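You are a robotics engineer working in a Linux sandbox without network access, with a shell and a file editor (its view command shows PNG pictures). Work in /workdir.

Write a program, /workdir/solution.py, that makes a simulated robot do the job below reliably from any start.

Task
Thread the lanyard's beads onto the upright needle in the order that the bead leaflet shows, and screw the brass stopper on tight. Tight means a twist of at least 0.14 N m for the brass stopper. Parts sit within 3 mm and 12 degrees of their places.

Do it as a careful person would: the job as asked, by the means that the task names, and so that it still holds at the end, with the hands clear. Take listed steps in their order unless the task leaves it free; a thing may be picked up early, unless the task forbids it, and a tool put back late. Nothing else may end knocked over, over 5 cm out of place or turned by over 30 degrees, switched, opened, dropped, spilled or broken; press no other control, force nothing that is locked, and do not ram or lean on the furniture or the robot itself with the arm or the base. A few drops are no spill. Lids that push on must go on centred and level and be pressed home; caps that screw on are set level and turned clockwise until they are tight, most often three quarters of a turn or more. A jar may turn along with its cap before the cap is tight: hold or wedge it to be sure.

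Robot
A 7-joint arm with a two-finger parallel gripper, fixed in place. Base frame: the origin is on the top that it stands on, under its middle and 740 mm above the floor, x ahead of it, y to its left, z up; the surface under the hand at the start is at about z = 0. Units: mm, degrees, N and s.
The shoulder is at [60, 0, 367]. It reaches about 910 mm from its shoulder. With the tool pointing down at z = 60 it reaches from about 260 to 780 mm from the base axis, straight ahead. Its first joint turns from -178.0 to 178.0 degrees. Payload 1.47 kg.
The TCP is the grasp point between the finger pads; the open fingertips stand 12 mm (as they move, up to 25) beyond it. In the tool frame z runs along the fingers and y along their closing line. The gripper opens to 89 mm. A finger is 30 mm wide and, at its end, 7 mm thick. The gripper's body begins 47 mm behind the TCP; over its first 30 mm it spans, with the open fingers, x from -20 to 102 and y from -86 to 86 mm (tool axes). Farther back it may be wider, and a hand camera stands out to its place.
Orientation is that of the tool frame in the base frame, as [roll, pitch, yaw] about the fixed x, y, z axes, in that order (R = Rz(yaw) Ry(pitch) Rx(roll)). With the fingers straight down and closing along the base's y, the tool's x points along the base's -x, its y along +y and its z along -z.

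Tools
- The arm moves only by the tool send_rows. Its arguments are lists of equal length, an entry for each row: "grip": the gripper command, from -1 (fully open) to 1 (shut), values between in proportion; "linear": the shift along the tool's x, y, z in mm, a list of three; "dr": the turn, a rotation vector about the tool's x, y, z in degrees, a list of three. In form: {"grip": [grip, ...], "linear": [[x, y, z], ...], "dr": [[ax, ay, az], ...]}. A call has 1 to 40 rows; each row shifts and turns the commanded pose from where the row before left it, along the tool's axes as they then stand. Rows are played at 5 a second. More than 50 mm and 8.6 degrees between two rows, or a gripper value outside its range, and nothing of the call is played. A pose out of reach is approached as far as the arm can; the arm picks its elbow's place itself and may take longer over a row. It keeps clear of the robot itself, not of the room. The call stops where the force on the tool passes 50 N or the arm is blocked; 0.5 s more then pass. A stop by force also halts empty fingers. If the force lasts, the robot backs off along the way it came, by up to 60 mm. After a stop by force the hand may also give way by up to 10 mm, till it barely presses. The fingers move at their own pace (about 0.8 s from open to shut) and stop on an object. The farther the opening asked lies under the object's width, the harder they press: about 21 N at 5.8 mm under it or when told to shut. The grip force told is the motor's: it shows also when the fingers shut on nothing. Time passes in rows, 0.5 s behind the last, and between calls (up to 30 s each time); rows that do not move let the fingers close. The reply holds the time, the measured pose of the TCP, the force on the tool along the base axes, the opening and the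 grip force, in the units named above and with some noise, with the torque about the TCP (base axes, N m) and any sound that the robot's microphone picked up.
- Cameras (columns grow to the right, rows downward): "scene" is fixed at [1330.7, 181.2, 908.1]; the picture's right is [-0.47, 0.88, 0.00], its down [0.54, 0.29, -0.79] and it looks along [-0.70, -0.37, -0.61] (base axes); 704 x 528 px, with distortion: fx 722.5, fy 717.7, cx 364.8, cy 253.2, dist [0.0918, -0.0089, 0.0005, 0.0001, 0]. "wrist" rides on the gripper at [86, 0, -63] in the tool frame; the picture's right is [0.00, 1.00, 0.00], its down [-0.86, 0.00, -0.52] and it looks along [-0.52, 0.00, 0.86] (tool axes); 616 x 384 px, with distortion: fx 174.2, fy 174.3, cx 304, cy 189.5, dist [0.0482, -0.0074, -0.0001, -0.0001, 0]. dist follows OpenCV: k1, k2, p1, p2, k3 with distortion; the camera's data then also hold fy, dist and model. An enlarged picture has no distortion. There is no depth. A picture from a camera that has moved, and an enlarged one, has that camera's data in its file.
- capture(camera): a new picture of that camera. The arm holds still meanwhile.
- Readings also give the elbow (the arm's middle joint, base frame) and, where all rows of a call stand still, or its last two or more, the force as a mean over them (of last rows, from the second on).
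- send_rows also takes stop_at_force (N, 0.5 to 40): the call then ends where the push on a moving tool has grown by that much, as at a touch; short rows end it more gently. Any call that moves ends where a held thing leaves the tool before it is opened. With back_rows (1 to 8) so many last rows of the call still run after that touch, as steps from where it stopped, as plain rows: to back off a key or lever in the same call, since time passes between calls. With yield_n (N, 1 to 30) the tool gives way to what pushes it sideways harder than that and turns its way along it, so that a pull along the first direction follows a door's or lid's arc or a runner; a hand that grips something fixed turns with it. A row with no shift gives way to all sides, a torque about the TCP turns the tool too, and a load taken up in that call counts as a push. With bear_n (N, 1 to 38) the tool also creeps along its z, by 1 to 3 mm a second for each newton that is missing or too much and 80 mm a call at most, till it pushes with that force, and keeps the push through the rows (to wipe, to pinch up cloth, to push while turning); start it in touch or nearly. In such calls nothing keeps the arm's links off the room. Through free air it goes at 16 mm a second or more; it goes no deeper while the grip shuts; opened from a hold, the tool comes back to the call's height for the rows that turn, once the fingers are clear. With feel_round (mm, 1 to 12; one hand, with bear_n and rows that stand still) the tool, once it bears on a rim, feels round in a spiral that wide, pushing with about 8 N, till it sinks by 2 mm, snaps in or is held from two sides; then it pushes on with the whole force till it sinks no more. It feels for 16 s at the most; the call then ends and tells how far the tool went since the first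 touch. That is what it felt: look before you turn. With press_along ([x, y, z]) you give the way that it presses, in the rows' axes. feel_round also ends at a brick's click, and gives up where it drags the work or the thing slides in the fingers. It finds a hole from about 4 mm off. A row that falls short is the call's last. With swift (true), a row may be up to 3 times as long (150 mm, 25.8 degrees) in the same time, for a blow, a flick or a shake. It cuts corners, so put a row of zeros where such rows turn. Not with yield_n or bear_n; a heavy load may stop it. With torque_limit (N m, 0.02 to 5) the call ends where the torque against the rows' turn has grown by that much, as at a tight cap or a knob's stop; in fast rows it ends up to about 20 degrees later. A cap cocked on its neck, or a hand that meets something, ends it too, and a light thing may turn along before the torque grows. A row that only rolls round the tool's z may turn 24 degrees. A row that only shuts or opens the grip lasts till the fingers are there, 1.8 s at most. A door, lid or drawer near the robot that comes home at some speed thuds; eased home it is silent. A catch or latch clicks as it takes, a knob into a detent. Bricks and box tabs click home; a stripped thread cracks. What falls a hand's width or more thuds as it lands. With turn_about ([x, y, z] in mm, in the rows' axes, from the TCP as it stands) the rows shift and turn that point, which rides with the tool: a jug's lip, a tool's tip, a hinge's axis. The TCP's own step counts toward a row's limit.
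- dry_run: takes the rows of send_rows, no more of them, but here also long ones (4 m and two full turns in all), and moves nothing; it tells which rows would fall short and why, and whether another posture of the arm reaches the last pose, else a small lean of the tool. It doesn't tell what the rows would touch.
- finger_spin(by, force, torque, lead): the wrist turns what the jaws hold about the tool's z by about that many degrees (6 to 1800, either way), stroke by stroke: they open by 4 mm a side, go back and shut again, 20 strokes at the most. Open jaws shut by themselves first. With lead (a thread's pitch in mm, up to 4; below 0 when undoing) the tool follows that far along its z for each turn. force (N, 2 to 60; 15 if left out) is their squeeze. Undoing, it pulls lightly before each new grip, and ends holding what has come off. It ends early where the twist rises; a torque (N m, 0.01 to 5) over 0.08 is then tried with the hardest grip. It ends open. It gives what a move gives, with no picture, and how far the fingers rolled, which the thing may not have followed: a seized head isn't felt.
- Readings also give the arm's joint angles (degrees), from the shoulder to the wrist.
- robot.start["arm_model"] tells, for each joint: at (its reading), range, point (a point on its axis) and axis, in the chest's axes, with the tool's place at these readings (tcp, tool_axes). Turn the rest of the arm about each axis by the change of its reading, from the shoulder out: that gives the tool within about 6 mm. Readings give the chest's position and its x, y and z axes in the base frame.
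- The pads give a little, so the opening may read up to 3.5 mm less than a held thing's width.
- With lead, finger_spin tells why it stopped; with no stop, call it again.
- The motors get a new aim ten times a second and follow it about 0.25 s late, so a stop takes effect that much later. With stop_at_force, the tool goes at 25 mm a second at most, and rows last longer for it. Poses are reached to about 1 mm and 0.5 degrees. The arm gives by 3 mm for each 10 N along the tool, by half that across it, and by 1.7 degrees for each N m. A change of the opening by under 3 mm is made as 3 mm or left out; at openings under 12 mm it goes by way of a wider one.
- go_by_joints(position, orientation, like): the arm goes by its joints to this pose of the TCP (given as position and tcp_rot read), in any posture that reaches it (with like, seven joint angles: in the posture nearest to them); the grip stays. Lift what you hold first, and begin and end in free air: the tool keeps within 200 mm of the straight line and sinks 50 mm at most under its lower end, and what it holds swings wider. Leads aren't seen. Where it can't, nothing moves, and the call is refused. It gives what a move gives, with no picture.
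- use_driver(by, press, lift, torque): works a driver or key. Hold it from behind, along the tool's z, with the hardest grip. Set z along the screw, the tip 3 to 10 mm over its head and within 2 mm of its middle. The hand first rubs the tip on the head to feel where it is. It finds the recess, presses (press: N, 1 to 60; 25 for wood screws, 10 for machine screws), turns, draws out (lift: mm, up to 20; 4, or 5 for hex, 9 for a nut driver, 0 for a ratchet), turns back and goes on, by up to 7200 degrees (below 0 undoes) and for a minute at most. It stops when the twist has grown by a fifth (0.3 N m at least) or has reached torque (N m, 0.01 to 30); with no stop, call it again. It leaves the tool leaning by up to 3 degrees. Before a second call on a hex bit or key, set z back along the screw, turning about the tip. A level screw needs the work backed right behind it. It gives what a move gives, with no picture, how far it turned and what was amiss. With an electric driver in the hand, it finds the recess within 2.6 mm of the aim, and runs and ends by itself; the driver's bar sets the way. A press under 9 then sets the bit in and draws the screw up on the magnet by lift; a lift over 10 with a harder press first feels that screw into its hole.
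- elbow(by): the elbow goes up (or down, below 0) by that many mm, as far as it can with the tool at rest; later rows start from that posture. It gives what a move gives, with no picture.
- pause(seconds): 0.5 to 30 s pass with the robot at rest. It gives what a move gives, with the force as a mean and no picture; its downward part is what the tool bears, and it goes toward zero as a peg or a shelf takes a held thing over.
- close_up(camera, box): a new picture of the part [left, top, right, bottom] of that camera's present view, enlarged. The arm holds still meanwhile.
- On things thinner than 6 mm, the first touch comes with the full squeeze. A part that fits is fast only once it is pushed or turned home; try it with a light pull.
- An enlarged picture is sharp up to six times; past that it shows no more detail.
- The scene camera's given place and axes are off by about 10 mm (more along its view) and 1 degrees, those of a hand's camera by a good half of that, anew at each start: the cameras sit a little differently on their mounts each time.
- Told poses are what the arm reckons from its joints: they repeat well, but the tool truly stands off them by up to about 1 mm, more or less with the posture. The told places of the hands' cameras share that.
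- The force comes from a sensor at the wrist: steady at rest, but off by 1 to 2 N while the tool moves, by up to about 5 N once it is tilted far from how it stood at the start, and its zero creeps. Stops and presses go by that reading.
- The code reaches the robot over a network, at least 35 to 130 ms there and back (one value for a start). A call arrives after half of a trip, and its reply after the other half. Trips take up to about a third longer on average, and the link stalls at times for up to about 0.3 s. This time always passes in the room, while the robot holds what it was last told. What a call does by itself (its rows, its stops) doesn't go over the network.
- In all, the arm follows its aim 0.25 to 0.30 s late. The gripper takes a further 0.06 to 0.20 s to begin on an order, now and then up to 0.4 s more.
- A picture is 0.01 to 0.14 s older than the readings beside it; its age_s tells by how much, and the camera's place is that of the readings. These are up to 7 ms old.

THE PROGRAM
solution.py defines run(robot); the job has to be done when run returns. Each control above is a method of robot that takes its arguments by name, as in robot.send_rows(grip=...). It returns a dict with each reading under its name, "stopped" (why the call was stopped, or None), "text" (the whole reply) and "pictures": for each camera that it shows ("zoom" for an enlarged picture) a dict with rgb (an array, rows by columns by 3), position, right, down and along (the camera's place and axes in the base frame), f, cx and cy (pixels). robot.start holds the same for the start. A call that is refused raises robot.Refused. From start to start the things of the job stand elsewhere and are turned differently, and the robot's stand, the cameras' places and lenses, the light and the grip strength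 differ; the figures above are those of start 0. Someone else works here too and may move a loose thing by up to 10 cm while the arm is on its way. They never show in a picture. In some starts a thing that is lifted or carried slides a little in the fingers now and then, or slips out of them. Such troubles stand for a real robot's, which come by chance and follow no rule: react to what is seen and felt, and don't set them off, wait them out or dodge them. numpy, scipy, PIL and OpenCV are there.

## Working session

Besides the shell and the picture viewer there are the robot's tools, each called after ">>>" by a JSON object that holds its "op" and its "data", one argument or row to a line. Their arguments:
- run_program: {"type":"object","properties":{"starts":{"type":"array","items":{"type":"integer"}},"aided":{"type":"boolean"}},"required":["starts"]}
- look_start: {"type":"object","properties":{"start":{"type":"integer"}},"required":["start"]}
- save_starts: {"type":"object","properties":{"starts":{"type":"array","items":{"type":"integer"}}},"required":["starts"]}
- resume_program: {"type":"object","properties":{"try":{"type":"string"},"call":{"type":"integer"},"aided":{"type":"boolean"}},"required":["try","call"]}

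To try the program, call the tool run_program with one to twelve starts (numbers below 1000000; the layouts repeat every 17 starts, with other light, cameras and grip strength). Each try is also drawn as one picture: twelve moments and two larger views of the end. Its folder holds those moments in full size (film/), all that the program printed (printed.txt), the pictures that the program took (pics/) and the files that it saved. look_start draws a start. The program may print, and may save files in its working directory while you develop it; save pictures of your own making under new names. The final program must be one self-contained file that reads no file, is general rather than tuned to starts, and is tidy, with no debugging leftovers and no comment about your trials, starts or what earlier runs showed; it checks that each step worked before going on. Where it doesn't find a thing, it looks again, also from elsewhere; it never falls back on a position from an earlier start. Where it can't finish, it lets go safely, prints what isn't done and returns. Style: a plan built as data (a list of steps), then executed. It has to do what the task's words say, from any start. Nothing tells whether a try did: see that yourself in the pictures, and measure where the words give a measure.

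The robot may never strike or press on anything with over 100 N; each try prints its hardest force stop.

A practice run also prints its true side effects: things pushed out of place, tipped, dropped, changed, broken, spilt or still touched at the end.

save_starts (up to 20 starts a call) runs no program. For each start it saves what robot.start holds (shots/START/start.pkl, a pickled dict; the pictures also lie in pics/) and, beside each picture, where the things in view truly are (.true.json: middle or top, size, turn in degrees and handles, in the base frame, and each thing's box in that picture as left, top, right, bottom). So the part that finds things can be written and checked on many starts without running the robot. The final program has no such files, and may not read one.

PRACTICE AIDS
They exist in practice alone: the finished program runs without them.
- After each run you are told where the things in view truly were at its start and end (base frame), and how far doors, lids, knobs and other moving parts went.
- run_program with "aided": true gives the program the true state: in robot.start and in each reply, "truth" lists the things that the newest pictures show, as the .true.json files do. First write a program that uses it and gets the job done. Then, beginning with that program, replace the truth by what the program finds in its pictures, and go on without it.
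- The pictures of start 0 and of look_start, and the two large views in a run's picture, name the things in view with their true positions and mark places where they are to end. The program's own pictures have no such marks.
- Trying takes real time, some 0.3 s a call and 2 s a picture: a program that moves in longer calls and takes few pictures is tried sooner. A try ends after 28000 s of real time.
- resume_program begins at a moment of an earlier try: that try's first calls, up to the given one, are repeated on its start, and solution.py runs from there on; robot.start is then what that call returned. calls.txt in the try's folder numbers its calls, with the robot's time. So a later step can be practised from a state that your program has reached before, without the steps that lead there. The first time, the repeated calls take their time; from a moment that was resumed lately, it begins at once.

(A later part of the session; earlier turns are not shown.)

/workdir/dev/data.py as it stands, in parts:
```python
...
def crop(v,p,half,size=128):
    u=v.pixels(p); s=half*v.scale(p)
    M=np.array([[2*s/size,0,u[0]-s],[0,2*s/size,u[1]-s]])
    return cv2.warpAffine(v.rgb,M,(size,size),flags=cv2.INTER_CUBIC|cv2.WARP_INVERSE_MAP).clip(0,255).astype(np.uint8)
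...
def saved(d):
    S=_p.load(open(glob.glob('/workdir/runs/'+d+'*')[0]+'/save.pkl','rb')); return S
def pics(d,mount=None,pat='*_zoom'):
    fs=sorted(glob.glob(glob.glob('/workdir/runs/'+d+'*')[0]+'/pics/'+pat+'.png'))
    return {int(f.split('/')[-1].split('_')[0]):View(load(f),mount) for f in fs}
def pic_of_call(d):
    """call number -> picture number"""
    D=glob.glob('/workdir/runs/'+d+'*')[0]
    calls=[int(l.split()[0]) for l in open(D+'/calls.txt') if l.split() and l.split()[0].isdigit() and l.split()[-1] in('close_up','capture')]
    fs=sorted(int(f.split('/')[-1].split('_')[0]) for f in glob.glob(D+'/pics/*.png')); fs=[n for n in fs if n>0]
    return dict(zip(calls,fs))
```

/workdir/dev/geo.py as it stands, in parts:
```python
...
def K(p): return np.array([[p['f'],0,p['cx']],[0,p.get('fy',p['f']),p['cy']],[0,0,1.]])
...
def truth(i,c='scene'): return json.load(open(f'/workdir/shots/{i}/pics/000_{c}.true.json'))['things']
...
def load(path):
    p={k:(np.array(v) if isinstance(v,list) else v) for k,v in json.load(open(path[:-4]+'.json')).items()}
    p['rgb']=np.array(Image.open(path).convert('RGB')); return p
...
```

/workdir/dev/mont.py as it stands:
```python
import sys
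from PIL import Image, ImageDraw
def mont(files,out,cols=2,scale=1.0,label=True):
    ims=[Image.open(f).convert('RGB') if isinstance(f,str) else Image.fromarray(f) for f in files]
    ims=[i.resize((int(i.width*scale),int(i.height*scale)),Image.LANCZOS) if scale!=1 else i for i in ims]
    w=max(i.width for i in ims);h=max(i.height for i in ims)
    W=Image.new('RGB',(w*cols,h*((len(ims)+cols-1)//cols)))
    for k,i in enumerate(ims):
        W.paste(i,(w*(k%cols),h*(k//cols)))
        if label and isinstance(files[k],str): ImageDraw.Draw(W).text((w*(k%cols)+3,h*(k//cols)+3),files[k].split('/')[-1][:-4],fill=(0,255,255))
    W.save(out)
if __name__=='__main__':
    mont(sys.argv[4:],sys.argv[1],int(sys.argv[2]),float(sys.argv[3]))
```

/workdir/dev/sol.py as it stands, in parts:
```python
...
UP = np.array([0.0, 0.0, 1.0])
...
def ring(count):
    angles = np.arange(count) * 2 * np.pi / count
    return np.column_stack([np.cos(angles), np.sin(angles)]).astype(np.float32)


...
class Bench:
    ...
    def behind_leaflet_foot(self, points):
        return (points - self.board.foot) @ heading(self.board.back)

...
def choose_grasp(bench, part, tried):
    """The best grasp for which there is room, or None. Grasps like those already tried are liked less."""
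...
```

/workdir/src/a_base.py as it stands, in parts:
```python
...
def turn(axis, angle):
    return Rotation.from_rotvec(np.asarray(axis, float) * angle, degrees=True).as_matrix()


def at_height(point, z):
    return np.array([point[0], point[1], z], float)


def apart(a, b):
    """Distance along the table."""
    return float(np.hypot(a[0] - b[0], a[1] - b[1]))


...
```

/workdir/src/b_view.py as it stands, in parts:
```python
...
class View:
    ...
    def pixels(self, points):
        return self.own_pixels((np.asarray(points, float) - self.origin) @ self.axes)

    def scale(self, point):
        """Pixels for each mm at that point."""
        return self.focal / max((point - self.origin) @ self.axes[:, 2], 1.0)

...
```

```bash
cd /workdir && cat src/d_shape.py src/e_leaflet.py
```

```text
# ---------------------------------------------------------------- the parts' shapes and poses

@dataclass(frozen=True)
class Shape:
    """A part about its hole's axis. profile holds (radius, height) pairs; open_ends are the ends with a hole."""
    name: str
    profile: tuple
    sides: int = 32
    open_ends: tuple = (-1, 1)

    @cached_property
    def corners(self):
        angles = (np.arange(self.sides) + 0.5) * 2 * np.pi / self.sides
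        return np.array([(radius * np.cos(angle), radius * np.sin(angle), z)
                         for radius, z in self.profile for angle in angles], np.float32)

    @property
    def half_height(self):
        return self.profile[-1][1]

    @property
    def width(self):
        return 2 * float(self.corners[:, 0].max())

    @property
    def has_flats(self):
        return self.sides == 6

    def reach(self, frames, direction):
        """How far the part stands out from its middle in that direction."""
        return ((direction @ frames) @ self.corners.T).max(-1)


def bulging(middle_radius, end_radius, half_height):
    sag = middle_radius - end_radius
    arc = (half_height ** 2 + sag ** 2) / (2 * sag)
    angles = np.linspace(-1, 1, 9) * np.arcsin(half_height / arc)
    return tuple(zip(middle_radius - arc * (1 - np.cos(angles)), arc * np.sin(angles)))


DISC = Shape("disc", ((10.8, -5.0), (12.0, -3.8), (12.0, 3.8), (10.8, 5.0)))
ROUND = Shape("round", bulging(10.5, 5.4, 9.0))
BARREL = Shape("barrel", bulging(9.0, 7.0, 10.0))
HEX = Shape("hex", ((10.8, -7.5), (11.55, -6.8), (11.55, 6.8), (10.8, 7.5)), sides=6)
STOPPER = Shape("stopper", ((10.8, -8.0), (10.8, 3.5), (6.0, 6.2), (3.0, 7.6), (0.0, 8.0)), open_ends=(-1,))
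BEADS = (DISC, ROUND, BARREL, HEX)

OUTLINE_WEIGHT = 60.0
EDGE_OFFSET, EDGE_DOUBT = -0.15, 0.18


def ring(count):
    angles = np.arange(count) * 2 * np.pi / count
    return np.column_stack([np.cos(angles), np.sin(angles)]).astype(np.float32)


def across(direction):
    """Two unit vectors square to each other and to the direction."""
    first = unit(np.cross(direction, np.eye(3)[np.argmin(abs(direction))]))
    return np.array([first, np.cross(direction, first)])


@dataclass(frozen=True)
class Outline:
    """A part in one picture: its middle, three candidates for each point of its edge, and the log brightness."""
    view: View
    middle: np.ndarray
    pixels: np.ndarray
    brightness: np.ndarray


def colour_change(view, lines, scale):
    """How fast the colour changes along lines of pixels; a change of shade alone counts less."""
    logs = cv2.remap(np.log(cv2.GaussianBlur(view.rgb, (0, 0), max(0.8, 0.18 * scale)) + 25),
                     lines.astype(np.float32), None, cv2.INTER_CUBIC, borderMode=cv2.BORDER_REPLICATE)
    change = np.gradient(logs, axis=1)
    return np.linalg.norm(change - 0.45 * change.mean(-1, keepdims=True), axis=-1)


def edges_along(view, pixels, normals, scale, inward, outward):
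    """The outline made of the three sharpest edges on each normal, within so many mm of the points."""
    steps = np.arange(-inward, outward, 0.08) * scale
    change = colour_change(view, pixels[:, None] + steps[:, None] * normals[:, None], scale)
    sharp = change - 0.8 * gaussian_filter1d(change, 10, axis=1, mode="nearest")
    sharp[(sharp < maximum_filter1d(sharp, 7, axis=1)) | (sharp < 0.2 * sharp.max(1, keepdims=True))] = 0
    sharp[:, [0, -1]] = 0
    order = np.argsort(-sharp, axis=1)[:, :3]
    order = np.where(np.take_along_axis(sharp, order, 1) > 0, order, order[:, :1])
    edges = (pixels[:, None] + normals[:, None] * steps[order][..., None])[sharp.any(1)]
    return Outline(view, pixels.mean(0), edges, np.log(cv2.GaussianBlur(view.rgb, (0, 0), 0.25 * scale).max(-1) + 6))


def evenly(hull, count=64):
    """Evenly spaced points on a convex polygon, with their outward normals."""
    closed = np.vstack([hull, hull[:1]]).astype(float)
    run = np.concatenate([[0], np.cumsum(np.linalg.norm(np.diff(closed, axis=0), axis=1))])
    points = np.column_stack([np.interp(np.arange(count) * run[-1] / count, run, axis) for axis in closed.T])
    normals = unit(np.roll(points, -1, 0) - np.roll(points, 1, 0))[:, ::-1] * [1, -1]
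    return points, normals * np.sign(((points - points.mean(0)) * normals).sum())


def outline_near(view, family, place, within, wood):
    """The outline of the bead-sized patch of that colour family nearest to a place, or None.

    Stretches that border on something other than the table are left out, as long as enough remain.
    """
    scale, pixel = view.scale(place), view.pixels(place)
    masks = colour_masks(view.rgb, wood_in(view.rgb, wood))
    mask = cv2.morphologyEx(masks[family].astype(np.uint8), cv2.MORPH_CLOSE, disc_kernel(0.8 * scale))
    for contour in outlines(mask, 20):
        cv2.fillPoly(mask, [contour], 1)
    mask = cv2.morphologyEx(mask, cv2.MORPH_OPEN, disc_kernel(1.2 * scale))
    found = [contour for contour in patches(mask, scale, 0.0 if family == "black" else 34.0)
             if cv2.contourArea(contour) > 130 * scale ** 2]
    offsets = [np.linalg.norm(contour.mean(0) - pixel) / scale for contour in found]
    if not found or min(offsets) > within:
        return None
    points, normals = evenly(cv2.convexHull(found[int(np.argmin(offsets))])[:, 0])
    inner, outer = (values_at(image, (points + gap * scale * normals)[None])[0]
                    for image, gap in ((mask, -1.2), (masks["table"], 3.5)))
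    clear = (inner > 0.5) & (outer > 0.5)
    clear |= clear.sum() < 26
    outline = edges_along(view, points[clear], normals[clear], scale, 1.5, 2.8)
    return replace(outline, middle=points.mean(0)) if len(outline.pixels) > 20 else None


def outline_in_hand(view, place, opening, wood):
    """The two stretches of a held part's outline that show between the fingers, or None."""
    scale, (column, row) = view.scale(place), view.pixels(place)
    mask = (~colour_masks(view.rgb, wood_in(view.rgb, wood))["table"]).astype(np.uint8)
    left, right = (int(column + side * 0.33 * opening * scale) for side in (-1, 1))
    mask = cv2.morphologyEx(np.ascontiguousarray(mask[:, left:right]), cv2.MORPH_CLOSE, disc_kernel(0.5 * scale))
    found = outlines(cv2.morphologyEx(mask, cv2.MORPH_OPEN, disc_kernel(2.5 * scale)), 100 * scale ** 2)
    if not found:
        return None
    contour = min(found, key=lambda outline: abs(outline[:, 1].mean() - row))
    filled = cv2.fillPoly(np.zeros_like(mask), [contour], 1)
    columns = np.linspace(contour[:, 0].min() + 2, contour[:, 0].max() - 2, 24).astype(int)
    rows = np.concatenate([filled[:, columns].argmax(0), len(filled) - 1 - filled[::-1, columns].argmax(0)])
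    normals = np.repeat([[0.0, -1.0], [0.0, 1.0]], len(columns), axis=0)
    outline = edges_along(view, np.column_stack([np.tile(columns + left, 2), rows]), normals, scale, 1.5, 1.8)
    return outline if len(outline.pixels) > 24 else None


def find_needle_tip(view, guess, within):
    """The pixel, within so many mm of a guess, that looks most like the middle of the needle's rounded end."""
    scale, middle = view.scale(guess), view.pixels(guess)
    sides = across(unit(guess - view.origin))
    dome = NEEDLE_RADIUS * ring(32) @ sides
    hull = cv2.convexHull(view.pixels(np.vstack([guess + dome, guess + dome - 8 * UP])).astype(np.float32))[:, 0]
    points, normals = evenly(hull, 72)
    shaft = view.pixels(guess - 8 * UP) - middle
    along = (points - middle) @ shaft / (shaft @ shaft)
    weights = np.where(along < 0, 2.0, 1.0) * (along < 1)
    logs = np.log(cv2.GaussianBlur(view.rgb, (0, 0), 0.15 * scale) + 25)
    steps = np.arange(-within * scale, within * scale, 0.5)
    shifts = np.stack(np.meshgrid(steps, steps), -1)

    def edge(point, normal):
        inner, outer = (cv2.remap(logs, (point + side * normal + shifts).astype(np.float32), None, cv2.INTER_LINEAR,
                                  borderMode=cv2.BORDER_REPLICATE) for side in (-0.15 * scale, 0.15 * scale))
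        return np.sqrt(np.linalg.norm(outer - inner, axis=-1))

    score = sum(weight * (edge(point, normal) - 0.7 * edge(point + 0.9 * scale * normal, normal))
                for point, normal, weight in zip(points, normals, weights) if weight) / weights.sum()
    return middle + shifts[np.unravel_index(np.argmax(score), score.shape)]


def hole_contrast(shape, outline, frames, centres):
    """How much darker than its rim the picture is where each pose would show the hole."""
    toward = unit(outline.view.origin - centres)
    facing = np.einsum("hi,hi->h", frames[:, :, 2], toward)
    end = np.sign(facing)
    marks = np.concatenate([1.4 * ring(8), 4.4 * ring(12)])
    points = (centres + (end * shape.half_height)[:, None] * frames[:, :, 2])[:, None] \
        + marks @ frames[:, :, :2].transpose(0, 2, 1)
    shades = np.nan_to_num(outline.view.sample(outline.brightness, points))
    contrast = np.quantile(shades[:, 8:], 0.25, axis=1) - shades[:, :8].mean(1)
    return np.clip(contrast, 0, 0.9) * (abs(facing) > 0.3) * np.isin(end, shape.open_ends)


def fit_centres(shape, seen, frames, guess, held_by):
    """For each frame, the middle that fits the outlines best, and the misfit there in mm.

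    held_by(shape, frames) lists what else is known, as (direction, middle's place along it, doubt).
    """
    frames, normals, count = frames.astype(np.float32), ring(96), len(frames)
    corners, sights = frames @ shape.corners.T, []
    for outline in seen:
        distance = np.linalg.norm(guess - outline.view.origin)
        along = (guess - outline.view.origin) / distance
        sides, rays = across(along), outline.view.rays(outline.pixels)
        flat = (sides @ corners / (1 + along @ corners / distance)[:, None]).astype(np.float32)
        points = (distance * rays @ sides.T / (rays @ along)[:, None]).reshape(-1, 3, 2)
        sights.append((along / distance, sides, points[:, 0], points - points[:, :1], (normals @ flat).max(-1)))
    known = [(np.append(direction, 0.0), place - guess @ direction, doubt)
             for direction, place, doubt in held_by(shape, frames)] + [(np.eye(4)[3], EDGE_OFFSET, EDGE_DOUBT)]
    values = np.zeros((count, 4))
    for tolerance in (4.0, 1.5, 0.6, 0.3, 0.3, 0.3):
        matrix, vector, misfit = np.tile(np.eye(4) * 1e-3, (count, 1, 1)), np.zeros((count, 4)), np.zeros(count)
        shift, offset = values[:, :3], values[:, 3:]
        for growth, sides, points, others, reach in sights:
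            moved = points * (1 + shift @ growth)[:, None, None] - (shift @ sides.T)[:, None]
            beyond = moved.astype(np.float32) @ normals.T - reach[:, None]
            normal = normals[beyond.argmax(-1)]
            gaps = beyond.max(-1, keepdims=True) - offset[..., None] + np.einsum("hpi,pci->hpc", normal, others)
            gap = np.take_along_axis(gaps, abs(gaps).argmin(-1, keepdims=True), -1)[..., 0]
            slope = np.dstack([(normal * points).sum(-1, keepdims=True) * growth - normal @ sides, -np.ones_like(gap)])
            weighted = slope * (OUTLINE_WEIGHT / len(points) / (1 + (gap / tolerance) ** 2))[..., None]
            matrix += weighted.transpose(0, 2, 1) @ slope
            vector -= (weighted * gap[..., None]).sum(1)
            misfit += np.minimum(abs(gap), 1.2).mean(1) / len(sights)
        for direction, place, doubt in known:
            gap = values @ direction - place
            matrix += np.outer(direction, direction) / doubt ** 2
            vector -= gap[:, None] * direction / doubt ** 2
            misfit += 0.01 * (gap / doubt) ** 2
        values += np.linalg.solve(matrix, vector[..., None])[..., 0]
    return guess + values[:, :3], misfit


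@dataclass(frozen=True)
class Fit:
    """A part's pose. The frame's z is along the hole and its x square to a flat."""
    shape: Shape
    centre: np.ndarray
    frame: np.ndarray
    misfit: float
    score: float

    @property
    def axis(self):
        """The end of the hole's axis that has to point up."""
        axis = self.frame[:, 2]
        return -axis if axis[2] < 0 and len(self.shape.open_ends) == 2 else axis

    @property
    def tilt(self):
        return round(float(np.degrees(np.arccos(np.clip(self.axis[2], -1, 1)))))


def best_fit(shape, seen, frames, guess, held_by):
    centres, misfits = fit_centres(shape, seen, frames, guess, held_by)
    scores = misfits - 0.2 * np.mean([hole_contrast(shape, outline, frames, centres) for outline in seen], axis=0)
    best = int(np.argmin(scores))
    return Fit(shape, centres[best], frames[best], float(misfits[best]), float(scores[best]))


def frames_from(bearings, tilts, rolls):
    return Rotation.from_euler("ZYZ", list(product(bearings, tilts, rolls)), degrees=True).as_matrix()


def resting_on(height):
    return lambda shape, frames: [(UP, height + shape.reach(frames, -UP), 0.7)]


def standing_over(place):
    return lambda shape, frames: [(axis, place @ axis, 0.4) for axis in np.eye(3)[:2]]


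def fit_upright(shape, seen, guess, held_by):
    return best_fit(shape, seen, frames_from(np.arange(0, 60, 2) if shape.has_flats else [0], [0], [0]), guess, held_by)


def fit_any_way(shape, seen, guess, held_by):
    """The best pose however the part lies; one that is all but upright is taken to be so."""
    spacing = 15.0 if shape.has_flats else 10.0
    tilts = np.arange(0.0, 91.0 if len(shape.open_ends) == 2 else 181.0, spacing)
    rolls = np.arange(0, 60, 15) if shape.has_flats else [0]
    frames = np.concatenate([frames_from(np.linspace(0, 360, 1 + int(360 * np.sin(np.radians(tilt)) / spacing),
                                                     endpoint=False), [tilt], rolls) for tilt in tilts])
    fit = best_fit(shape, seen, frames, guess, held_by)
    steps = np.array(list(product(range(-2, 3), range(-2, 3), (-2, 0, 2) if shape.has_flats else (0,))))
    for step in (3.5, 1.2):
        frames = fit.frame @ Rotation.from_rotvec(step * steps, degrees=True).as_matrix()
        fit = best_fit(shape, seen, frames, fit.centre, held_by)
    upright = fit_upright(shape, seen, fit.centre, held_by)
    return upright if fit.tilt < 20 or upright.score < fit.score + 0.02 else fit


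def fit_in_hand(shape, outline, guess, frame, line):
    """The pose of a held part, which may have turned about the closing line."""
    def held_by(shape, frames):
        return [(line, guess @ line, 0.8), (UP, guess[2], 0.2)]

    frames = np.array([turn(line, angle) @ frame for angle in np.arange(-90, 90, 3)])
    fit, upright = (best_fit(shape, [outline], some, guess, held_by) for some in (frames, frames[30:31]))
    if fit.tilt < 10 or upright.score < fit.score + 0.04:
        return replace(upright, frame=np.eye(3))
    return fit


def crossing_point(seen):
    """The point nearest to the rays through the middles of some outlines."""
    rays = [outline.view.rays(outline.middle)[0] for outline in seen]
    off_ray = [np.eye(3) - np.outer(ray, ray) for ray in rays]
    return np.linalg.lstsq(sum(off_ray), sum(m @ outline.view.origin for m, outline in zip(off_ray, seen)), rcond=None)[0]


# ---------------------------------------------------------------- the leaflet

BEAD_PANELS, PANELS_IN_A_ROW = range(1, 10), 5
FIRST_BADGE, PANEL_SIZE = np.array([81.0, 26.0]), np.array([79.0, 87.5])
DRAWN_FROM = (30.0, 25.0)
WOOD_TINT = np.array([0.66, 0.62, 0.52])
FAMILY_OF = {"black": "black", "orange": "reddish", "red": "reddish", "yellow": "yellowish",
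             "green": "green", "blue": "blue"}


@dataclass(frozen=True)
class Item:
    colour: str
    shape: Shape

    @property
    def family(self):
        return FAMILY_OF[self.colour]

    def __str__(self):
        return "brass stopper" if self.shape is STOPPER else f"{self.colour} {self.shape.name} bead"


BRASS_STOPPER = Item("yellow", STOPPER)


def colour_name(pixels, white):
    """The colour of the brighter half of some pixels, which are lit like the given white."""
    pixels = pixels / white
    red, green, blue = np.median(pixels[pixels.max(1) >= np.median(pixels.max(1))], axis=0)
    top, low = max(red, green, blue), min(red, green, blue)
    if top < 0.13 or low > 0.68 * top:
        return "black"
    if top != red:
        return "blue" if top == blue else "green"
    hue = (green - blue) / (red - low)
    return "yellow" if hue > 0.45 else "orange" if hue > 0.07 else "red"


def badge_points(board, panel, across=0.0, down=0.0):
    middle = FIRST_BADGE + PANEL_SIZE * divmod(panel, PANELS_IN_A_ROW)[::-1]
    return board.points(middle[0] + np.asarray(across), middle[1] + np.asarray(down))


def proportions(points):
    """How far a flat figure reaches all round, with its place and size taken out."""
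    reach = (ring(24) @ points.T).max(1)
    widths = reach[:12] + reach[12:]
    return widths / widths.mean()


def drawn_proportions(shape):
    elevation, side = DRAWN_FROM
    return proportions((shape.corners @ (turn((1, 0, 0), elevation) @ turn(UP, side)).T)[:, [0, 2]])


@dataclass(frozen=True)
class Likeness:
    """What a drawing or a part looks like: its colour, and how badly each shape fits it."""
    colour: str
    misfits: dict


def read_badge(view, board, panel):
    """What the bead on a panel's badge looks like, or None."""
    cell, steps = 0.25, np.arange(-26, 26, 0.25)
    patch = view.sample(view.rgb, badge_points(board, panel, *np.meshgrid(steps, steps)))
    if np.isnan(patch).mean() > 0.5:
        return None
    white = np.nanquantile(patch.reshape(-1, 3), 0.65, axis=0)
    patch = np.where(np.isnan(patch), white, patch)
    ink = ((cv2.GaussianBlur(patch, (0, 0), 1) / white).min(-1) < 0.5).astype(np.uint8)
    ink = cv2.morphologyEx(ink, cv2.MORPH_CLOSE, disc_kernel(0.5 / cell))
    icons = [icon for icon in outlines(cv2.morphologyEx(ink, cv2.MORPH_OPEN, disc_kernel(3.5 / cell)), 90 / cell ** 2)
             if icon.min() > 0 and icon.max() < len(steps) - 1 and np.ptp(icon, axis=0).max() < 24 / cell]
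    if not icons:
        return None
    icon = min(icons, key=lambda outline: np.linalg.norm(outline.mean(0) - len(steps) / 2))
    inside = cv2.erode(cv2.fillPoly(np.zeros_like(ink), [icon], 1), disc_kernel(1.5 / cell)) > 0
    return Likeness(colour_name(patch[inside], white),
                    {shape: 6 * np.std(drawn_proportions(shape) - proportions(icon)) for shape in BEADS})


def colour_within(outline, wood):
    """The colour of the part inside an outline."""
    view, edge = outline.view, outline.pixels[:, 0]
    inside = np.zeros(view.rgb.shape[:2], np.uint8)
    cv2.fillConvexPoly(inside, cv2.convexHull((0.85 * edge + 0.15 * outline.middle).astype(np.int32)), 1)
    return colour_name(view.rgb[inside > 0], wood_in(view.rgb, wood) / WOOD_TINT)


def pair_up(wanted, found):
    """For each wanted likeness the index of the found one that matches and their Item; None if one lacks a match."""
    def misfits(one, other):
        return {shape: misfit + other.misfits[shape] for shape, misfit in one.misfits.items()}

    costs = np.array([[min(misfits(one, other).values()) + (one.colour != other.colour) for other in found]
                      for one in wanted]).reshape(len(wanted), len(found))
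    rows, columns = linear_sum_assignment(costs)
    if len(rows) < len(wanted) or costs[rows, columns].max() > 0.9:
        return None
    totals = [misfits(wanted[row], found[column]) for row, column in zip(rows, columns)]
    return [(column, Item(one.colour, min(total, key=total.get))) for one, column, total in zip(wanted, columns, totals)]


def seen_on_needle(view, item, centre, wood):
    """Whether the picture has the item's colour where the item's near side would be."""
    toward = bearing(view.origin - centre)
    radius, rise = 0.45 * item.shape.width, 0.5 * item.shape.half_height
    points = np.array([centre + radius * heading(toward + angle) + z * UP
                       for angle in range(-40, 41, 10) for z in np.linspace(-0.4 * rise, rise, 5)])
    masks = colour_masks(view.rgb, wood_in(view.rgb, wood))
    return np.nan_to_num(view.sample(masks[item.family], points[None])).mean() > 0.5
```

```bash
cd /workdir && cat dev/spy.py dev/lg.py dev/data.py dev/x_entry.py dev/ed.py; cat solution.py
```

```text
"""dev wrapper: logs calls, fits and truth"""
import sys, time, pickle, numpy as np, traceback
import sol
from scipy.spatial.transform import Rotation as Rot
np.set_printoptions(precision=2,suppress=True,linewidth=200)
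class Spy:
    def __init__(s,robot): s.r=robot; s.start=robot.start; s.Refused=robot.Refused; s.n=0; s.last=robot.start; s.truth=None
    def __getattr__(s,name):
        f=getattr(s.r,name)
        def call(**kw):
            s.n+=1; r=f(**kw)
            if 'gripper_width' in r: s.last=r
            if r.get('truth') is not None and name in('capture','close_up'): T=r['truth']; s.truth=T['things'] if isinstance(T,dict) else T
            if name not in('close_up','capture'):
                o={k:v for k,v in kw.items() if k not in('grip','linear','dr','position','orientation','like')}
                print('    #%d %.1f %s%s %s'%(s.n,r['time_s'],name[:6],len(kw.get('grip',[])),o or ''),r['position'],r['tcp_rot'],'F',r['ft_force'],'w',r['gripper_width'],np.round(r['joint angles']).astype(int).tolist(),(r['stopped'] or '')[:70],[l for l in r['text'].split('\n') if 'sound' in l or 'rolled' in l] or '')
            else: print('    #%d pic'%s.n)
            return r
        return call
SAVE=[]; JOB=[]; LEVEL=[]
def nearest(spy,p):
    T=[t for t in spy.truth or [] if t['name'].endswith('bead') or 'stopper' in t['name']]
    if not T: return None
    return min(T,key=lambda t:np.linalg.norm(np.array(t['centre'])-p))
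def run(robot,main=None):
    out=sys.stdout; sys.stdout=open('log.txt','w',buffering=1); spy=Spy(robot)
    def show(tag,f):
        if f is None: print('  >>',tag,None); return
        t=nearest(spy,f.centre)
        print('  >>',tag,f.shape.name,f.centre,'tilt %.0f brg %.0f mis %.2f sc %.2f'%(f.tilt,sol.bearing(f.axis),f.misfit,f.score),t and ('TRUE',t['name'][:5],f.centre-t['centre'],t['tilt'],t['yaw']))
    def wrapf(name,after):
        g=getattr(sol,name)
        def w(*a,**k):
            r=g(*a,**k); after(a,r); return r
        setattr(sol,name,w)
    def wrapm(name,after):
        g=getattr(sol.Job,name)
        def w(self,*a,**k):
            try: r=g(self,*a,**k)
            except sol.Failure as e: print('  !!',name,type(e).__name__,e); raise
            after(self,a,r); return r
        setattr(sol.Job,name,w)
    def keep(tag,**k): SAVE.append(dict(tag=tag,n=spy.n,truth=spy.truth,**k))
    wrapf('fit_in_hand',lambda a,r:(show('hand %s'%((r.centre-a[2])@JOB[0].arm.rotation)[:2].round(1),r),keep('hand',shape=a[0].name,guess=a[2],frame=a[3],line=a[4],opening=spy.last['gripper_width'])))
    wrapf('fit_any_way',lambda a,r:(show('any%d'%len(a[1]),r)))
    wrapf('choose_grasp',lambda a,r:print('  >> grasp',r and (r.purpose,'spin %.0f lean %.0f off %.1f open %.0f'%(r.pose_at(a[1].fit).spin,r.lean,r.offset,r.opening))))
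    wrapf('seen_on_needle',lambda a,r:(print('  >> seen',r),keep('stack',item=str(a[1]),centre=a[2])))
    wrapf('calibrate',lambda a,r:print('  >> mount',a[0],r[-1]))
    wrapm('pick',lambda s,a,r:(show('pick',r),print('  >> held',s.hold.centre,'table',np.round(s.table_heights[-1],2))))
    wrapm('enter',lambda s,a,r:print('  >> entered %.1f'%(r-s.arm.position[2]),((s.arm.position-LEVEL[-1].position)@s.arm.rotation)[:2].round(1),'F',(np.array(s.arm.reading['ft_force'])@s.arm.rotation)[:2].round(0)))
    wrapm('bring_over_needle',lambda s,a,r:LEVEL.append(r))
    wrapm('stopper_gap',lambda s,a,r:print('  >> gap',r))
    wrapm('__init__',lambda s,a,r:JOB.append(s))
    wrapf('choose_spot',lambda a,r:print('  >> spot',r))
    wrapm('measure_needle',lambda s,a,r:print('  >> needle',s.bench.needle,s.needle_yaw,s.bench.block_yaw,s.bench.board))
    wrapm('examine',lambda s,a,r:(print('  >> examined',a[0].family,a[0].place,a[0].item,a[0] in s.bench.parts),keep('examine',place=a[0].place,family=a[0].family)))
    wrapm('take_stock',lambda s,a,r:(print('  >> stock',[(str(p.item),p.place[:2].round().tolist()) for p in s.bench.parts]),keep('stock',mount=s.camera.mount,wood=s.wood)))
    t0=time.time()
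    try: (main or sol.run)(spy)
    except Exception: traceback.print_exc(file=sys.stdout)
    print('real %.0f s, cpu %.0f'%(time.time()-t0,time.process_time()))
    if JOB and JOB[0].bench:
        import copy
        b=copy.copy(JOB[0].bench)
        for v,m in b.bare_maps: v.rgb=v.rgb[:1,:1]
        SAVE.append(dict(tag='end',bench=b,mount=JOB[0].camera.mount,wood=JOB[0].wood))
    pickle.dump(SAVE,open('save.pkl','wb'))
import sys,re,glob
"""compact log: lg.py pattern [level]"""
lvl=int(sys.argv[2]) if len(sys.argv)>2 else 0
for d in sorted(glob.glob('/workdir/runs/'+sys.argv[1]+'*')):
    print('=====',d.split('/')[-1]); n=''; line=''; pushes=0
    for l in open(d+'/log.txt'):
        l=l.rstrip()
        m=re.match(r'\s+#(\d+)',l)
        if m:
            n=m.group(1)
            if "'stop_at_force': 4.5" in l: pushes+=1
            if 'stopped' in l and 'as much as was aske' not in l or 'sound' in l or 'finger' in l[:30]: print('\n   ',re.sub(r'\[-?\d+(, -?\d+){6}\]','',l.strip())[:260],end=' ')
            continue
        l=re.sub(r'\s+',' ',l).replace('array','').replace("'",'').replace('[ ','[')
        if l.startswith(' >> '):
            l=l[4:]
            if lvl==0:
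                if l.startswith(('mount','stock','held','any','pick')): continue
                if l.startswith('hand'):
                    m=re.match(r'hand (\[.*?\]).*(tilt \d+).*(mis \S+)',l); l='hand '+' '.join(m.groups())
                if l.startswith('grasp'): l=re.sub(r'grasp \((\w+), spin (\S+) lean (\S+) off (\S+) open (\d+)\)',r'\1(\2,\3,\4,\5)',l)
                if l.startswith('needle'): l=l[:40]
                if l.startswith('spot') and 'None' not in l: l=re.sub(r'Pose\(position=\((.*?)\), yaw.*lean=(.*)\)',r'\1 \2',l).replace('np.float64','')
            if l.startswith('entered'): l+=' p%d'%pushes
            if l.startswith(('seen','hand')): pushes=0
            print(('\n   #%s '%n if lvl else '|')+l,end=' ')
        elif l.startswith(('find the','measure the','read the','take the hand')) : pass
        else: print('\n#%s'%n,l.replace('thread the ','').replace(' bead',''),end=' ')
    print()
import sys,glob,time; sys.path.insert(0,'/workdir/dev')
from geo import *
from sol import *
from mont import mont
def runs(pat='010_*'):
    for d in sorted(glob.glob('/workdir/runs/'+pat)):
        o=pickle.load(open(d+'/out.pkl','rb'))
        for k in ('wholes','views','needle','leaflet'):
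            for v in o.get(k,[]): v.rgb=v.rgb.astype(np.float32)
        for p,v in o.get('zooms',[]): v.rgb=v.rgb.astype(np.float32)
        o['name']=d.split('start')[-1]; o['dir']=d
        T=o['truth']; o['T']=T['things'] if isinstance(T,dict) else T
        o['parts']=[t for t in o['T'] if t['name'] in ('disc bead','round bead','barrel bead','hex bead','brass stopper')]
        o['wood']=table_colour(o['views'])
        yield o
def crop(v,p,half,size=128):
    u=v.pixels(p); s=half*v.scale(p)
    M=np.array([[2*s/size,0,u[0]-s],[0,2*s/size,u[1]-s]])
    return cv2.warpAffine(v.rgb,M,(size,size),flags=cv2.INTER_CUBIC|cv2.WARP_INVERSE_MAP).clip(0,255).astype(np.uint8)
FAM=['black','reddish','blue','yellowish','reddish','green','reddish','blue','black','yellowish']
SH=[DISC,ROUND,BARREL,HEX,ROUND,HEX,BARREL,ROUND,DISC,STOPPER]
def draw(o,fit,size=160,half=19):
    v=o.view; p=fit.centre; im=crop(v,p,half,size).copy(); u=v.pixels(p); s=half*v.scale(p)
    f=lambda px:((px-u+s)*size/(2*s)*16).astype(np.int32)
    for q in f(o.pixels.reshape(-1,2)): cv2.circle(im,tuple(q.tolist()),12,(255,255,255),-1,cv2.LINE_AA,4)
    cv2.polylines(im,[cv2.convexHull(f(v.pixels(p+fit.shape.corners@fit.frame.T)))],True,(0,255,255),1,cv2.LINE_AA,4)
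    e=np.sign(fit.frame[:,2]@(v.origin-p))
    cv2.polylines(im,[f(v.pixels(p+e*fit.shape.half_height*fit.frame[:,2]+2.5*ring(16)@fit.frame[:,:2].T))],True,(255,0,255),1,cv2.LINE_AA,4)
    return im
import pickle as _p
class _U(_p.Unpickler):
    def find_class(s,m,n): return super().find_class(m,n)
def saved(d):
    S=_p.load(open(glob.glob('/workdir/runs/'+d+'*')[0]+'/save.pkl','rb')); return S
def pics(d,mount=None,pat='*_zoom'):
    fs=sorted(glob.glob(glob.glob('/workdir/runs/'+d+'*')[0]+'/pics/'+pat+'.png'))
    return {int(f.split('/')[-1].split('_')[0]):View(load(f),mount) for f in fs}
def pic_of_call(d):
    """call number -> picture number"""
    D=glob.glob('/workdir/runs/'+d+'*')[0]
    calls=[int(l.split()[0]) for l in open(D+'/calls.txt') if l.split() and l.split()[0].isdigit() and l.split()[-1] in('close_up','capture')]
    fs=sorted(int(f.split('/')[-1].split('_')[0]) for f in glob.glob(D+'/pics/*.png')); fs=[n for n in fs if n>0]
    return dict(zip(calls,fs))
import sol, numpy as np, spy
from sol import *
def main(robot):
    job=Job(robot)
    for s in preparation(job): s.action()
    arm=job.arm
    for item in job.order[:4]:
        def trials(item,yaw):
            above=job.over_tip(yaw,-3.0); tip=above.position[2]-3
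            for name,kw in (('plain6',dict(stop_at_force=6.0)),('plain10',dict(stop_at_force=10.0)),('yield',dict(stop_at_force=8.0,yield_n=1.0))):
                for axis in (0,1):
                    out=[]
                    for off in (0,-1.2,1.2,-2,2,-2.8,2.8):
                        arm.move(above.shifted(above.rotation[:,axis]*off),step=12,rest=1)
                        e=(arm.position-above.position)@above.rotation
                        st=arm.nudge((tip-8-arm.position[2])*UP,1.5,**kw)
                        e2=(arm.position-above.position)@above.rotation
                        F=np.array(arm.reading['ft_force'])@above.rotation
                        out.append((e[axis],'%+.1f>%+.1f,%+.1f d%.1f%s F%+.1f'%(e[axis],e2[axis],e2[1-axis],tip-arm.position[2],'S' if st else '',F[axis])))
                        arm.nudge((above.position[2]+1-arm.position[2])*UP)
                    print('RES',item.shape.name,name,'xy'[axis],' | '.join(t for _,t in sorted(out)))
                old=job.hold.centre; job.bring_over_needle(); print('RES moved',job.hold.centre-old); above=job.over_tip(yaw,-3.0)
            job.slide_on(item,yaw)
        job.mount(item,trials)
def run(robot): spy.run(robot,main)
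def sub(f,a,b):
    f='/workdir/src/'+f if '/' not in f else f
    s=open(f).read(); assert s.count(a)==1,(f,a,s.count(a)); open(f,'w').write(s.replace(a,b))
def between(f,a,b,new):
    f='/workdir/src/'+f if '/' not in f else f
    s=open(f).read(); assert s.count(a)==1,(a,s.count(a)); i=s.index(a); j=s.index(b,i+1) if b else len(s); open(f,'w').write(s[:i]+new+s[j:])
import sys; sys.path.insert(0,'/workdir/dev')
from spy import run
```

```bash
cd /workdir && cat dev/geo.py | head -40; cat > dev/t7.py <<'E'
from data import *
np.set_printoptions(precision=1,suppress=True,linewidth=200)
for r in ('016_start116','016_start105'):
    b=saved(r)[-1]['bench']
    print(r,b.needle,b.block_yaw,b.board,b.stack_top)
    for p in b.parts:
        g=choose_grasp(b,p,[]) if p.fit else None
        print(p.item,p.place,'d',round(apart(p.place,b.needle)),'inblock',((p.place-b.needle)@turn(UP,b.block_yaw))[:2],'leaf',round(b.behind_leaflet_foot(p.place)),g)
E
cd dev && python3 t7.py
```

```text
import numpy as np, cv2, json, pickle
from scipy.spatial.transform import Rotation as Rot
np.set_printoptions(precision=2,suppress=True,linewidth=200)
def camR(p): return np.array([p['right'],p['down'],p['along']],float).T
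def K(p): return np.array([[p['f'],0,p['cx']],[0,p.get('fy',p['f']),p['cy']],[0,0,1.]])
def ray(p,uv):
    n=cv2.undistortPoints(np.array(uv,float).reshape(-1,1,2),K(p),np.array(p.get('dist',[0]*5),float)).reshape(-1,2)
    d=np.c_[n,np.ones(len(n))]@camR(p).T
    return d/np.linalg.norm(d,axis=1)[:,None]
def onplane(p,uv,z):
    d=ray(p,uv); o=np.array(p['position'],float)
    return o+d*((z-o[2])/d[:,2])[:,None]
def proj(p,X):
    Xc=(np.array(X,float).reshape(-1,3)-p['position'])@camR(p)
    return cv2.projectPoints(Xc,np.zeros(3),np.zeros(3),K(p),np.array(p.get('dist',[0]*5),float))[0].reshape(-1,2)
def start(i): return pickle.load(open(f'/workdir/shots/{i}/start.pkl','rb'))
def truth(i,c='scene'): return json.load(open(f'/workdir/shots/{i}/pics/000_{c}.true.json'))['things']
from PIL import Image
def load(path):
    p={k:(np.array(v) if isinstance(v,list) else v) for k,v in json.load(open(path[:-4]+'.json')).items()}
    p['rgb']=np.array(Image.open(path).convert('RGB')); return p
def fix(p,x):
    """x: camera-frame shift(3) and rotvec deg(3)"""
    R=camR(p); q=dict(p); q['position']=p['position']+R@x[:3]
    R2=R@Rot.from_rotvec(x[3:6],degrees=True).as_matrix(); q['right'],q['down'],q['along']=R2.T; return q
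016_start116 [ 565.4 -274.9    0. ] 180.18699853122234 Board(foot=array([ 559.5, -440. ,    0. ]), back=np.float64(273.0)) 20.0
blue barrel bead [ 618.7 -317.7   10. ] d 68 inblock [-53.1  42.9] leaf -119 Grasp(purpose='thread', yaw=np.float64(-49.62510846932786), lean=0.0, offset=0.0, opening=33.9133243560791)
blue round bead [ 461.5 -256.9    9. ] d 105 inblock [103.9 -18.4] leaf -188 Grasp(purpose='thread', yaw=np.float64(-32.610594583038285), lean=0.0, offset=0.0, opening=36.89888000488281)
green hex bead [ 654.8 -107.1    7.5] d 190 inblock [ -90.  -167.6] leaf -328 Grasp(purpose='thread', yaw=np.float64(348.0), lean=0.0, offset=0.0, opening=36.00518608093262)
red round bead [ 741.  -295.8    9. ] d 177 inblock [-175.6   21.4] leaf -135 Grasp(purpose='shift', yaw=np.float64(-23.47537347118617), lean=12, offset=np.float64(-7.169555614028711), opening=36.89888000488281)
yellow hex bead [ 488.7 -316.4    7.5] d 87 inblock [76.9 41.2] leaf -127 Grasp(purpose='thread', yaw=np.float64(320.0), lean=0.0, offset=0.0, opening=36.00518608093262)
orange barrel bead [ 689.1 -292.    10. ] d 125 inblock [-123.6   17.5] leaf -141 Grasp(purpose='thread', yaw=np.float64(-24.900290333852677), lean=0.0, offset=0.0, opening=33.9133243560791)
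orange round bead [ 443.6 -173.4    9. ] d 159 inblock [ 121.5 -102. ] leaf -272 Grasp(purpose='thread', yaw=np.float64(-24.319330907577523), lean=0.0, offset=0.0, opening=36.89888000488281)
yellow stopper bead [ 345.1 -114.6    8. ] d 272 inblock [ 219.8 -161. ] leaf -336 Grasp(purpose='thread', yaw=np.float64(-21.905148602783076), lean=0.0, offset=0.0, opening=37.49599075317383)
black disc bead [ 601.2 -216.1    5. ] d 69 inblock [-36.  -58.7] leaf -221 Grasp(purpose='thread', yaw=np.float64(-91.7687465887355), lean=0.0, offset=0.0, opening=39.88443374633789)
black disc bead [ 555.9 -316.1    5. ] d 42 inblock [ 9.7 41.1] leaf -124 None
016_start105 [ 564.8 -325.1    0. ] 179.57162475585938 Board(foot=array([ 571.2, -496.3,    0. ]), back=np.float64(271.0)) 101.0
orange barrel bead [ 499.2 -225.8   10. ] d 119 inblock [ 66.3 -98.8] leaf -272 Grasp(purpose='thread', yaw=np.float64(-27.20656074026281), lean=0.0, offset=0.0, opening=33.9133243560791)
green hex bead [ 548.1 -369.9    7.5] d 48 inblock [16.3 45. ] leaf -127 None
blue round bead [ 536.  -459.4    9. ] d 137 inblock [ 27.8 134.6] leaf -37 Grasp(purpose='thread', yaw=np.float64(66.01319417520186), lean=0.0, offset=0.0, opening=36.89888000488281)
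yellow stopper bead [ 810.6 -356.3    8. ] d 248 inblock [-246.1   29.3] leaf -136 Grasp(purpose='shift', yaw=np.float64(-25.39047777046059), lean=42, offset=np.float64(-9.858389612553902), opening=37.49599075317383)
black disc bead [ 668.8 -255.4    8. ] d 125 inblock [-103.5  -70.5] leaf -239 None
```

```bash
cd /workdir && ls runs/016_start116 runs/016_start116/film shots | head -80; python3 -c "
import json
d=json.load(open('shots/14/pics/000_scene.true.json'))
T=d['things'] if isinstance(d,dict) else d
for t in T: print(t)
" | cut -c1-330
```

```text
runs/016_start116:
calls.txt
film
film.png
log.txt
pics
printed.txt
save.pkl
solution.py

runs/016_start116/film:
00_0s.png
01_7s.png
02_13s.png
03_13s.png
04_21s.png
05_27s.png
06_33s.png
07_40s.png
08_46s.png
09_46s.png
10_51s.png
11_52s.png

shots:
0
1
10
11
12
13
14
15
16
17
18
19
2
20
21
22
23
24
25
26
27
28
29
3
30
31
32
33
34
35
36
4
5
6
7
8
9
{'name': 'disc bead', 'centre': [556.0, -317.0, 5.0], 'size': [24.0, 24.0, 10.0], 'yaw': -49.0, 'tilt': 0, 'foot_top_z': [0.0, 10.0], 'box': [328, 273, 343, 286]}
{'name': 'round bead', 'centre': [444.0, -174.0, 9.0], 'size': [21.0, 21.0, 18.0], 'yaw': 66.0, 'tilt': 0, 'foot_top_z': [0.0, 18.0], 'box': [418, 341, 432, 355]}
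{'name': 'barrel bead', 'centre': [618.0, -319.0, 10.0], 'size': [18.0, 18.0, 20.0], 'yaw': 115.0, 'tilt': 0, 'foot_top_z': [0.0, 20.0], 'box': [291, 281, 303, 294]}
{'name': 'hex bead', 'centre': [489.0, -317.0, 8.0], 'size': [20.0, 23.0, 15.0], 'yaw': 167.0, 'tilt': 0, 'foot_top_z': [0.0, 15.0], 'box': [369, 263, 381, 279]}
{'name': 'round bead', 'centre': [741.0, -297.0, 9.0], 'size': [21.0, 21.0, 18.0], 'yaw': 54.0, 'tilt': 0, 'foot_top_z': [0.0, 18.0], 'box': [218, 311, 232, 325]}
{'name': 'hex bead', 'centre': [654.0, -108.0, 8.0], 'size': [20.0, 23.0, 15.0], 'yaw': 78.0, 'tilt': 0, 'foot_top_z': [0.0, 15.0], 'box': [294, 417, 309, 431]}
{'name': 'barrel bead', 'centre': [689.0, -293.0, 10.0], 'size': [18.0, 18.0, 20.0], 'yaw': -43.0, 'tilt': 0, 'foot_top_z': [0.0, 20.0], 'box': [251, 306, 264, 319]}
{'name': 'round bead', 'centre': [462.0, -258.0, 9.0], 'size': [21.0, 21.0, 18.0], 'yaw': -133.0, 'tilt': 0, 'foot_top_z': [0.0, 18.0], 'box': [394, 295, 407, 307]}
{'name': 'disc bead', 'centre': [601.0, -217.0, 5.0], 'size': [24.0, 24.0, 10.0], 'yaw': -131.0, 'tilt': 0, 'foot_top_z': [0.0, 10.0], 'box': [314, 338, 329, 354]}
{'name': 'brass stopper', 'centre': [345.0, -115.0, 8.0], 'size': [22.0, 22.0, 16.0], 'yaw': 0.0, 'tilt': 0, 'foot_top_z': [0.0, 16.0], 'box': [488, 363, 504, 379]}
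{'name': 'blue cord plug', 'centre': [200.0, -401.0, 7.0], 'size': [13.0, 13.0, 42.0], 'yaw': 180.0, 'tilt': 90, 'foot_top_z': [0.0, 13.0], 'box': [522, 177, 534, 200]}
{'name': 'orange cord plug', 'centre': [143.0, -401.0, 7.0], 'size': [13.0, 13.0, 42.0], 'yaw': 180.0, 'tilt': 90, 'foot_top_z': [0.0, 13.0], 'box': [553, 170, 566, 193]}
{'name': 'braid chart', 'centre': [-45.0, -539.0, 133.0], 'size': [420.0, 193.0, 265.0], 'yaw': -180.0, 'tilt': 0, 'foot_top_z': [0.0, 265.0], 'box': [504, -30, 749, 163]}
{'name': 'blue strand', 'centre': [205.0, -275.0, 4.0], 'corners': [[200.0, -169.0, 6.0], [200.0, -169.0, 6.0], [200.0, -381.0, 6.0], [200.0, -381.0, 6.0]], 'top_z': 6.0, 'box': [529, 199, 575, 316]}
{'name': 'orange strand', 'centre': [148.0, -275.0, 4.0], 'corners': [[143.0, -169.0, 6.0], [143.0, -169.0, 6.0], [143.0, -381.0, 6.0], [143.0, -381.0, 6.0]], 'top_z': 6.0, 'box': [562, 191, 609, 308]}
{'name': 'blue cord plug', 'centre': [200.0, -149.0, 7.0], 'size': [13.0, 13.0, 42.0], 'yaw': -180.0, 'tilt': 90, 'foot_top_z': [0.0, 13.0], 'box': [571, 315, 585, 341]}
```

View /workdir/runs/016_start116/film/11_52s.png

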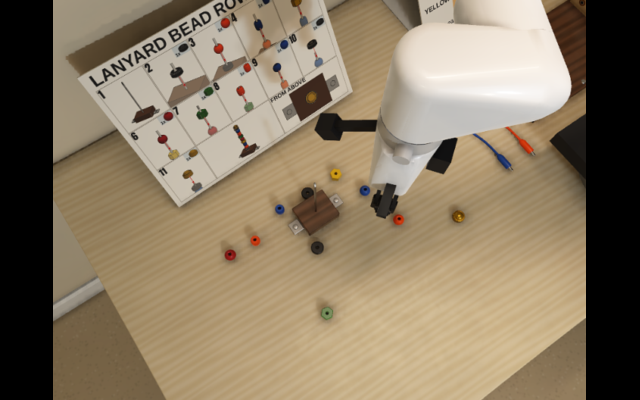

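```bash
cd /workdir/dev && cat > t8.py <<'E'
from data import *
np.set_printoptions(precision=1,suppress=True,linewidth=200)
for i in range(17):
    T=truth(i)
    n=[t for t in T if 'needle' in t['name']]
    c=np.array(n[0]['centre'])
    P=[t for t in T if t['name'].endswith('bead') or 'stopper' in t['name']]
    R=turn(UP,n[0]['yaw'])
    print(i,[ (t['name'],t['centre'],t['yaw']) for t in n][:1],[(k,t['name'][:3],((np.array(t['centre'])-c)@R)[:2].round().tolist()) for k,t in enumerate(P) if apart(t['centre'],c)<70])
E
python3 t8.py; python3 -c "
from geo import *
print(set(t['name'] for i in range(17) for t in truth(i)))"
```

```text
{'blue cord plug', 'orange cord plug', 'disc bead', 'bead leaflet', 'round bead', 'orange strand', 'brass stopper', 'hex bead', 'barrel bead', 'blue strand', 'braid chart'}Traceback (most recent call last):
  File "/workdir/dev/t8.py", line 6, in <module>
    c=np.array(n[0]['centre'])
               ~^^^
IndexError: list index out of range
```

```bash
cd /workdir/dev && cat > t9.py <<'E'
from data import *
np.set_printoptions(precision=1,suppress=True,linewidth=200)
ims=[]
for r in ('016_start117','016_start106','013_start102'):
    S=saved(r); end=S[-1]; mount=end.get('mount') if end['tag']=='end' else [s for s in S if s['tag']=='stock'][0]['mount']
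    P=pics(r,mount); m=pic_of_call(r)
    H=[s for s in S if s['tag']=='hand' and s['shape']=='stopper']
    print(r,[(s['n'],m.get(s['n'])) for s in H],list(P)[-6:])
    for s in H[:2]: ims.append(crop(P[m[s['n']]],s['guess'],18,300))
    v=P[list(P)[-1]]; 
    b=end.get('bench')
    if b is not None: ims.append(crop(v,at_height(b.needle,170),18,300))
    v=P[m[H[0]['n']]-1]; ims.append(cv2.resize(v.rgb[:,116:500].astype(np.uint8),(300,300)))
while len(ims)%4: ims.append(ims[0]*0)
Image.fromarray(np.vstack([np.hstack(ims[i:i+4]) for i in range(0,len(ims),4)])).save('../view/m.png')
E
python3 t9.py
```

```text
016_start117 [(223, 260), (244, 282), (265, 305), (286, 328), (307, 350), (343, 388), (364, 411)] [399, 401, 403, 411, 418, 429]Traceback (most recent call last):
  File "/workdir/dev/t9.py", line 13, in <module>
    v=P[m[H[0]['n']]-1]; ims.append(cv2.resize(v.rgb[:,116:500].astype(np.uint8),(300,300)))
      ~^^^^^^^^^^^^^^^^
KeyError: 259
```

View /workdir/view/m.png

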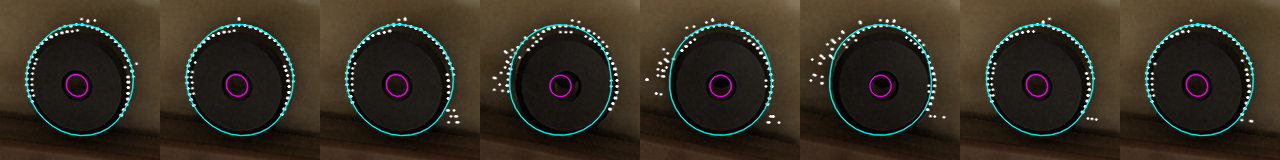

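```bash
cd /workdir/dev && cat > t9.py <<'E'
from data import *
np.set_printoptions(precision=1,suppress=True,linewidth=200)
ims=[]
for r in ('016_start117','016_start106'):
    S=saved(r); end=S[-1]; mount=end['mount']
    P=pics(r,mount); m=pic_of_call(r); K=list(P)
    H=[s for s in S if s['tag']=='hand' and s['shape']=='stopper']
    for s in (H[0],H[-1]): ims.append(crop(P[m[s['n']]],s['guess'],18,300))
    b=end.get('bench')
    ims.append(crop(P[K[-1]],at_height(b.needle,170),18,300))
    v=P[K[K.index(m[H[0]['n']])-1]]; ims.append(cv2.resize(v.rgb[:,116:500].astype(np.uint8),(300,300)))
Image.fromarray(np.vstack([np.hstack(ims[i:i+4]) for i in range(0,len(ims),4)])).save('../view/m.png')
E
python3 t9.py
```

```text
(no output)
```

View /workdir/view/m.png

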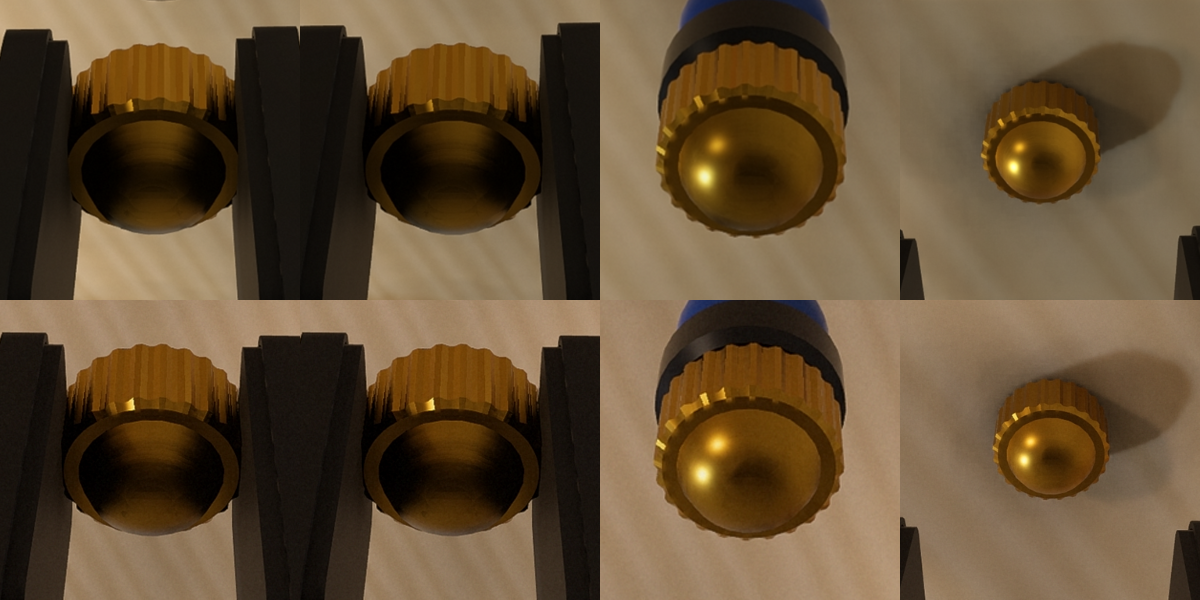

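```bash
cd /workdir/dev && cat > t9.py <<'E'
from data import *
np.set_printoptions(precision=1,suppress=True,linewidth=200)
ims=[]
def over(v,c,circles,half=16,size=600):
    im=crop(v,c,half,size).copy(); u=v.pixels(c); s=half*v.scale(c)
    f=lambda px:((px-u+s)*size/(2*s)*16).astype(np.int32)
    for r,z,col in circles:
        for q in f(v.pixels(c+z*UP+r*ring(40)@np.eye(3)[:2])): cv2.circle(im,tuple(q.tolist()),18,col,-1,cv2.LINE_AA,4)
    return im
C=[(11,-8,(0,255,255)),(11,2.0,(255,0,255)),(8.2,3.0,(255,255,255)),(0.3,8,(255,0,0))]
for r in ('016_start106',):
    S=saved(r); end=S[-1]; mount=end['mount']
    P=pics(r,mount); m=pic_of_call(r); K=list(P)
    H=[s for s in S if s['tag']=='hand' and s['shape']=='stopper']
    s=H[-1]; print(s['guess'],[t for t in s['truth'] if 'stopper' in t['name']],s['opening'])
    ims.append(over(P[m[s['n']]],s['guess'],C))
    b=end.get('bench')
    ims.append(over(P[K[-1]],at_height(b.needle,170),C))
Image.fromarray(np.hstack(ims)).save('../view/m.png')
E
python3 t9.py
```

```text
[ 274.6 -593.8  207.8] [{'name': 'brass stopper', 'centre': [275.0, -594.0, 208.0], 'size': [22.0, 22.0, 16.0], 'yaw': -33.0, 'tilt': 1, 'foot_top_z': [200.0, 216.0]}] 21.8
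```

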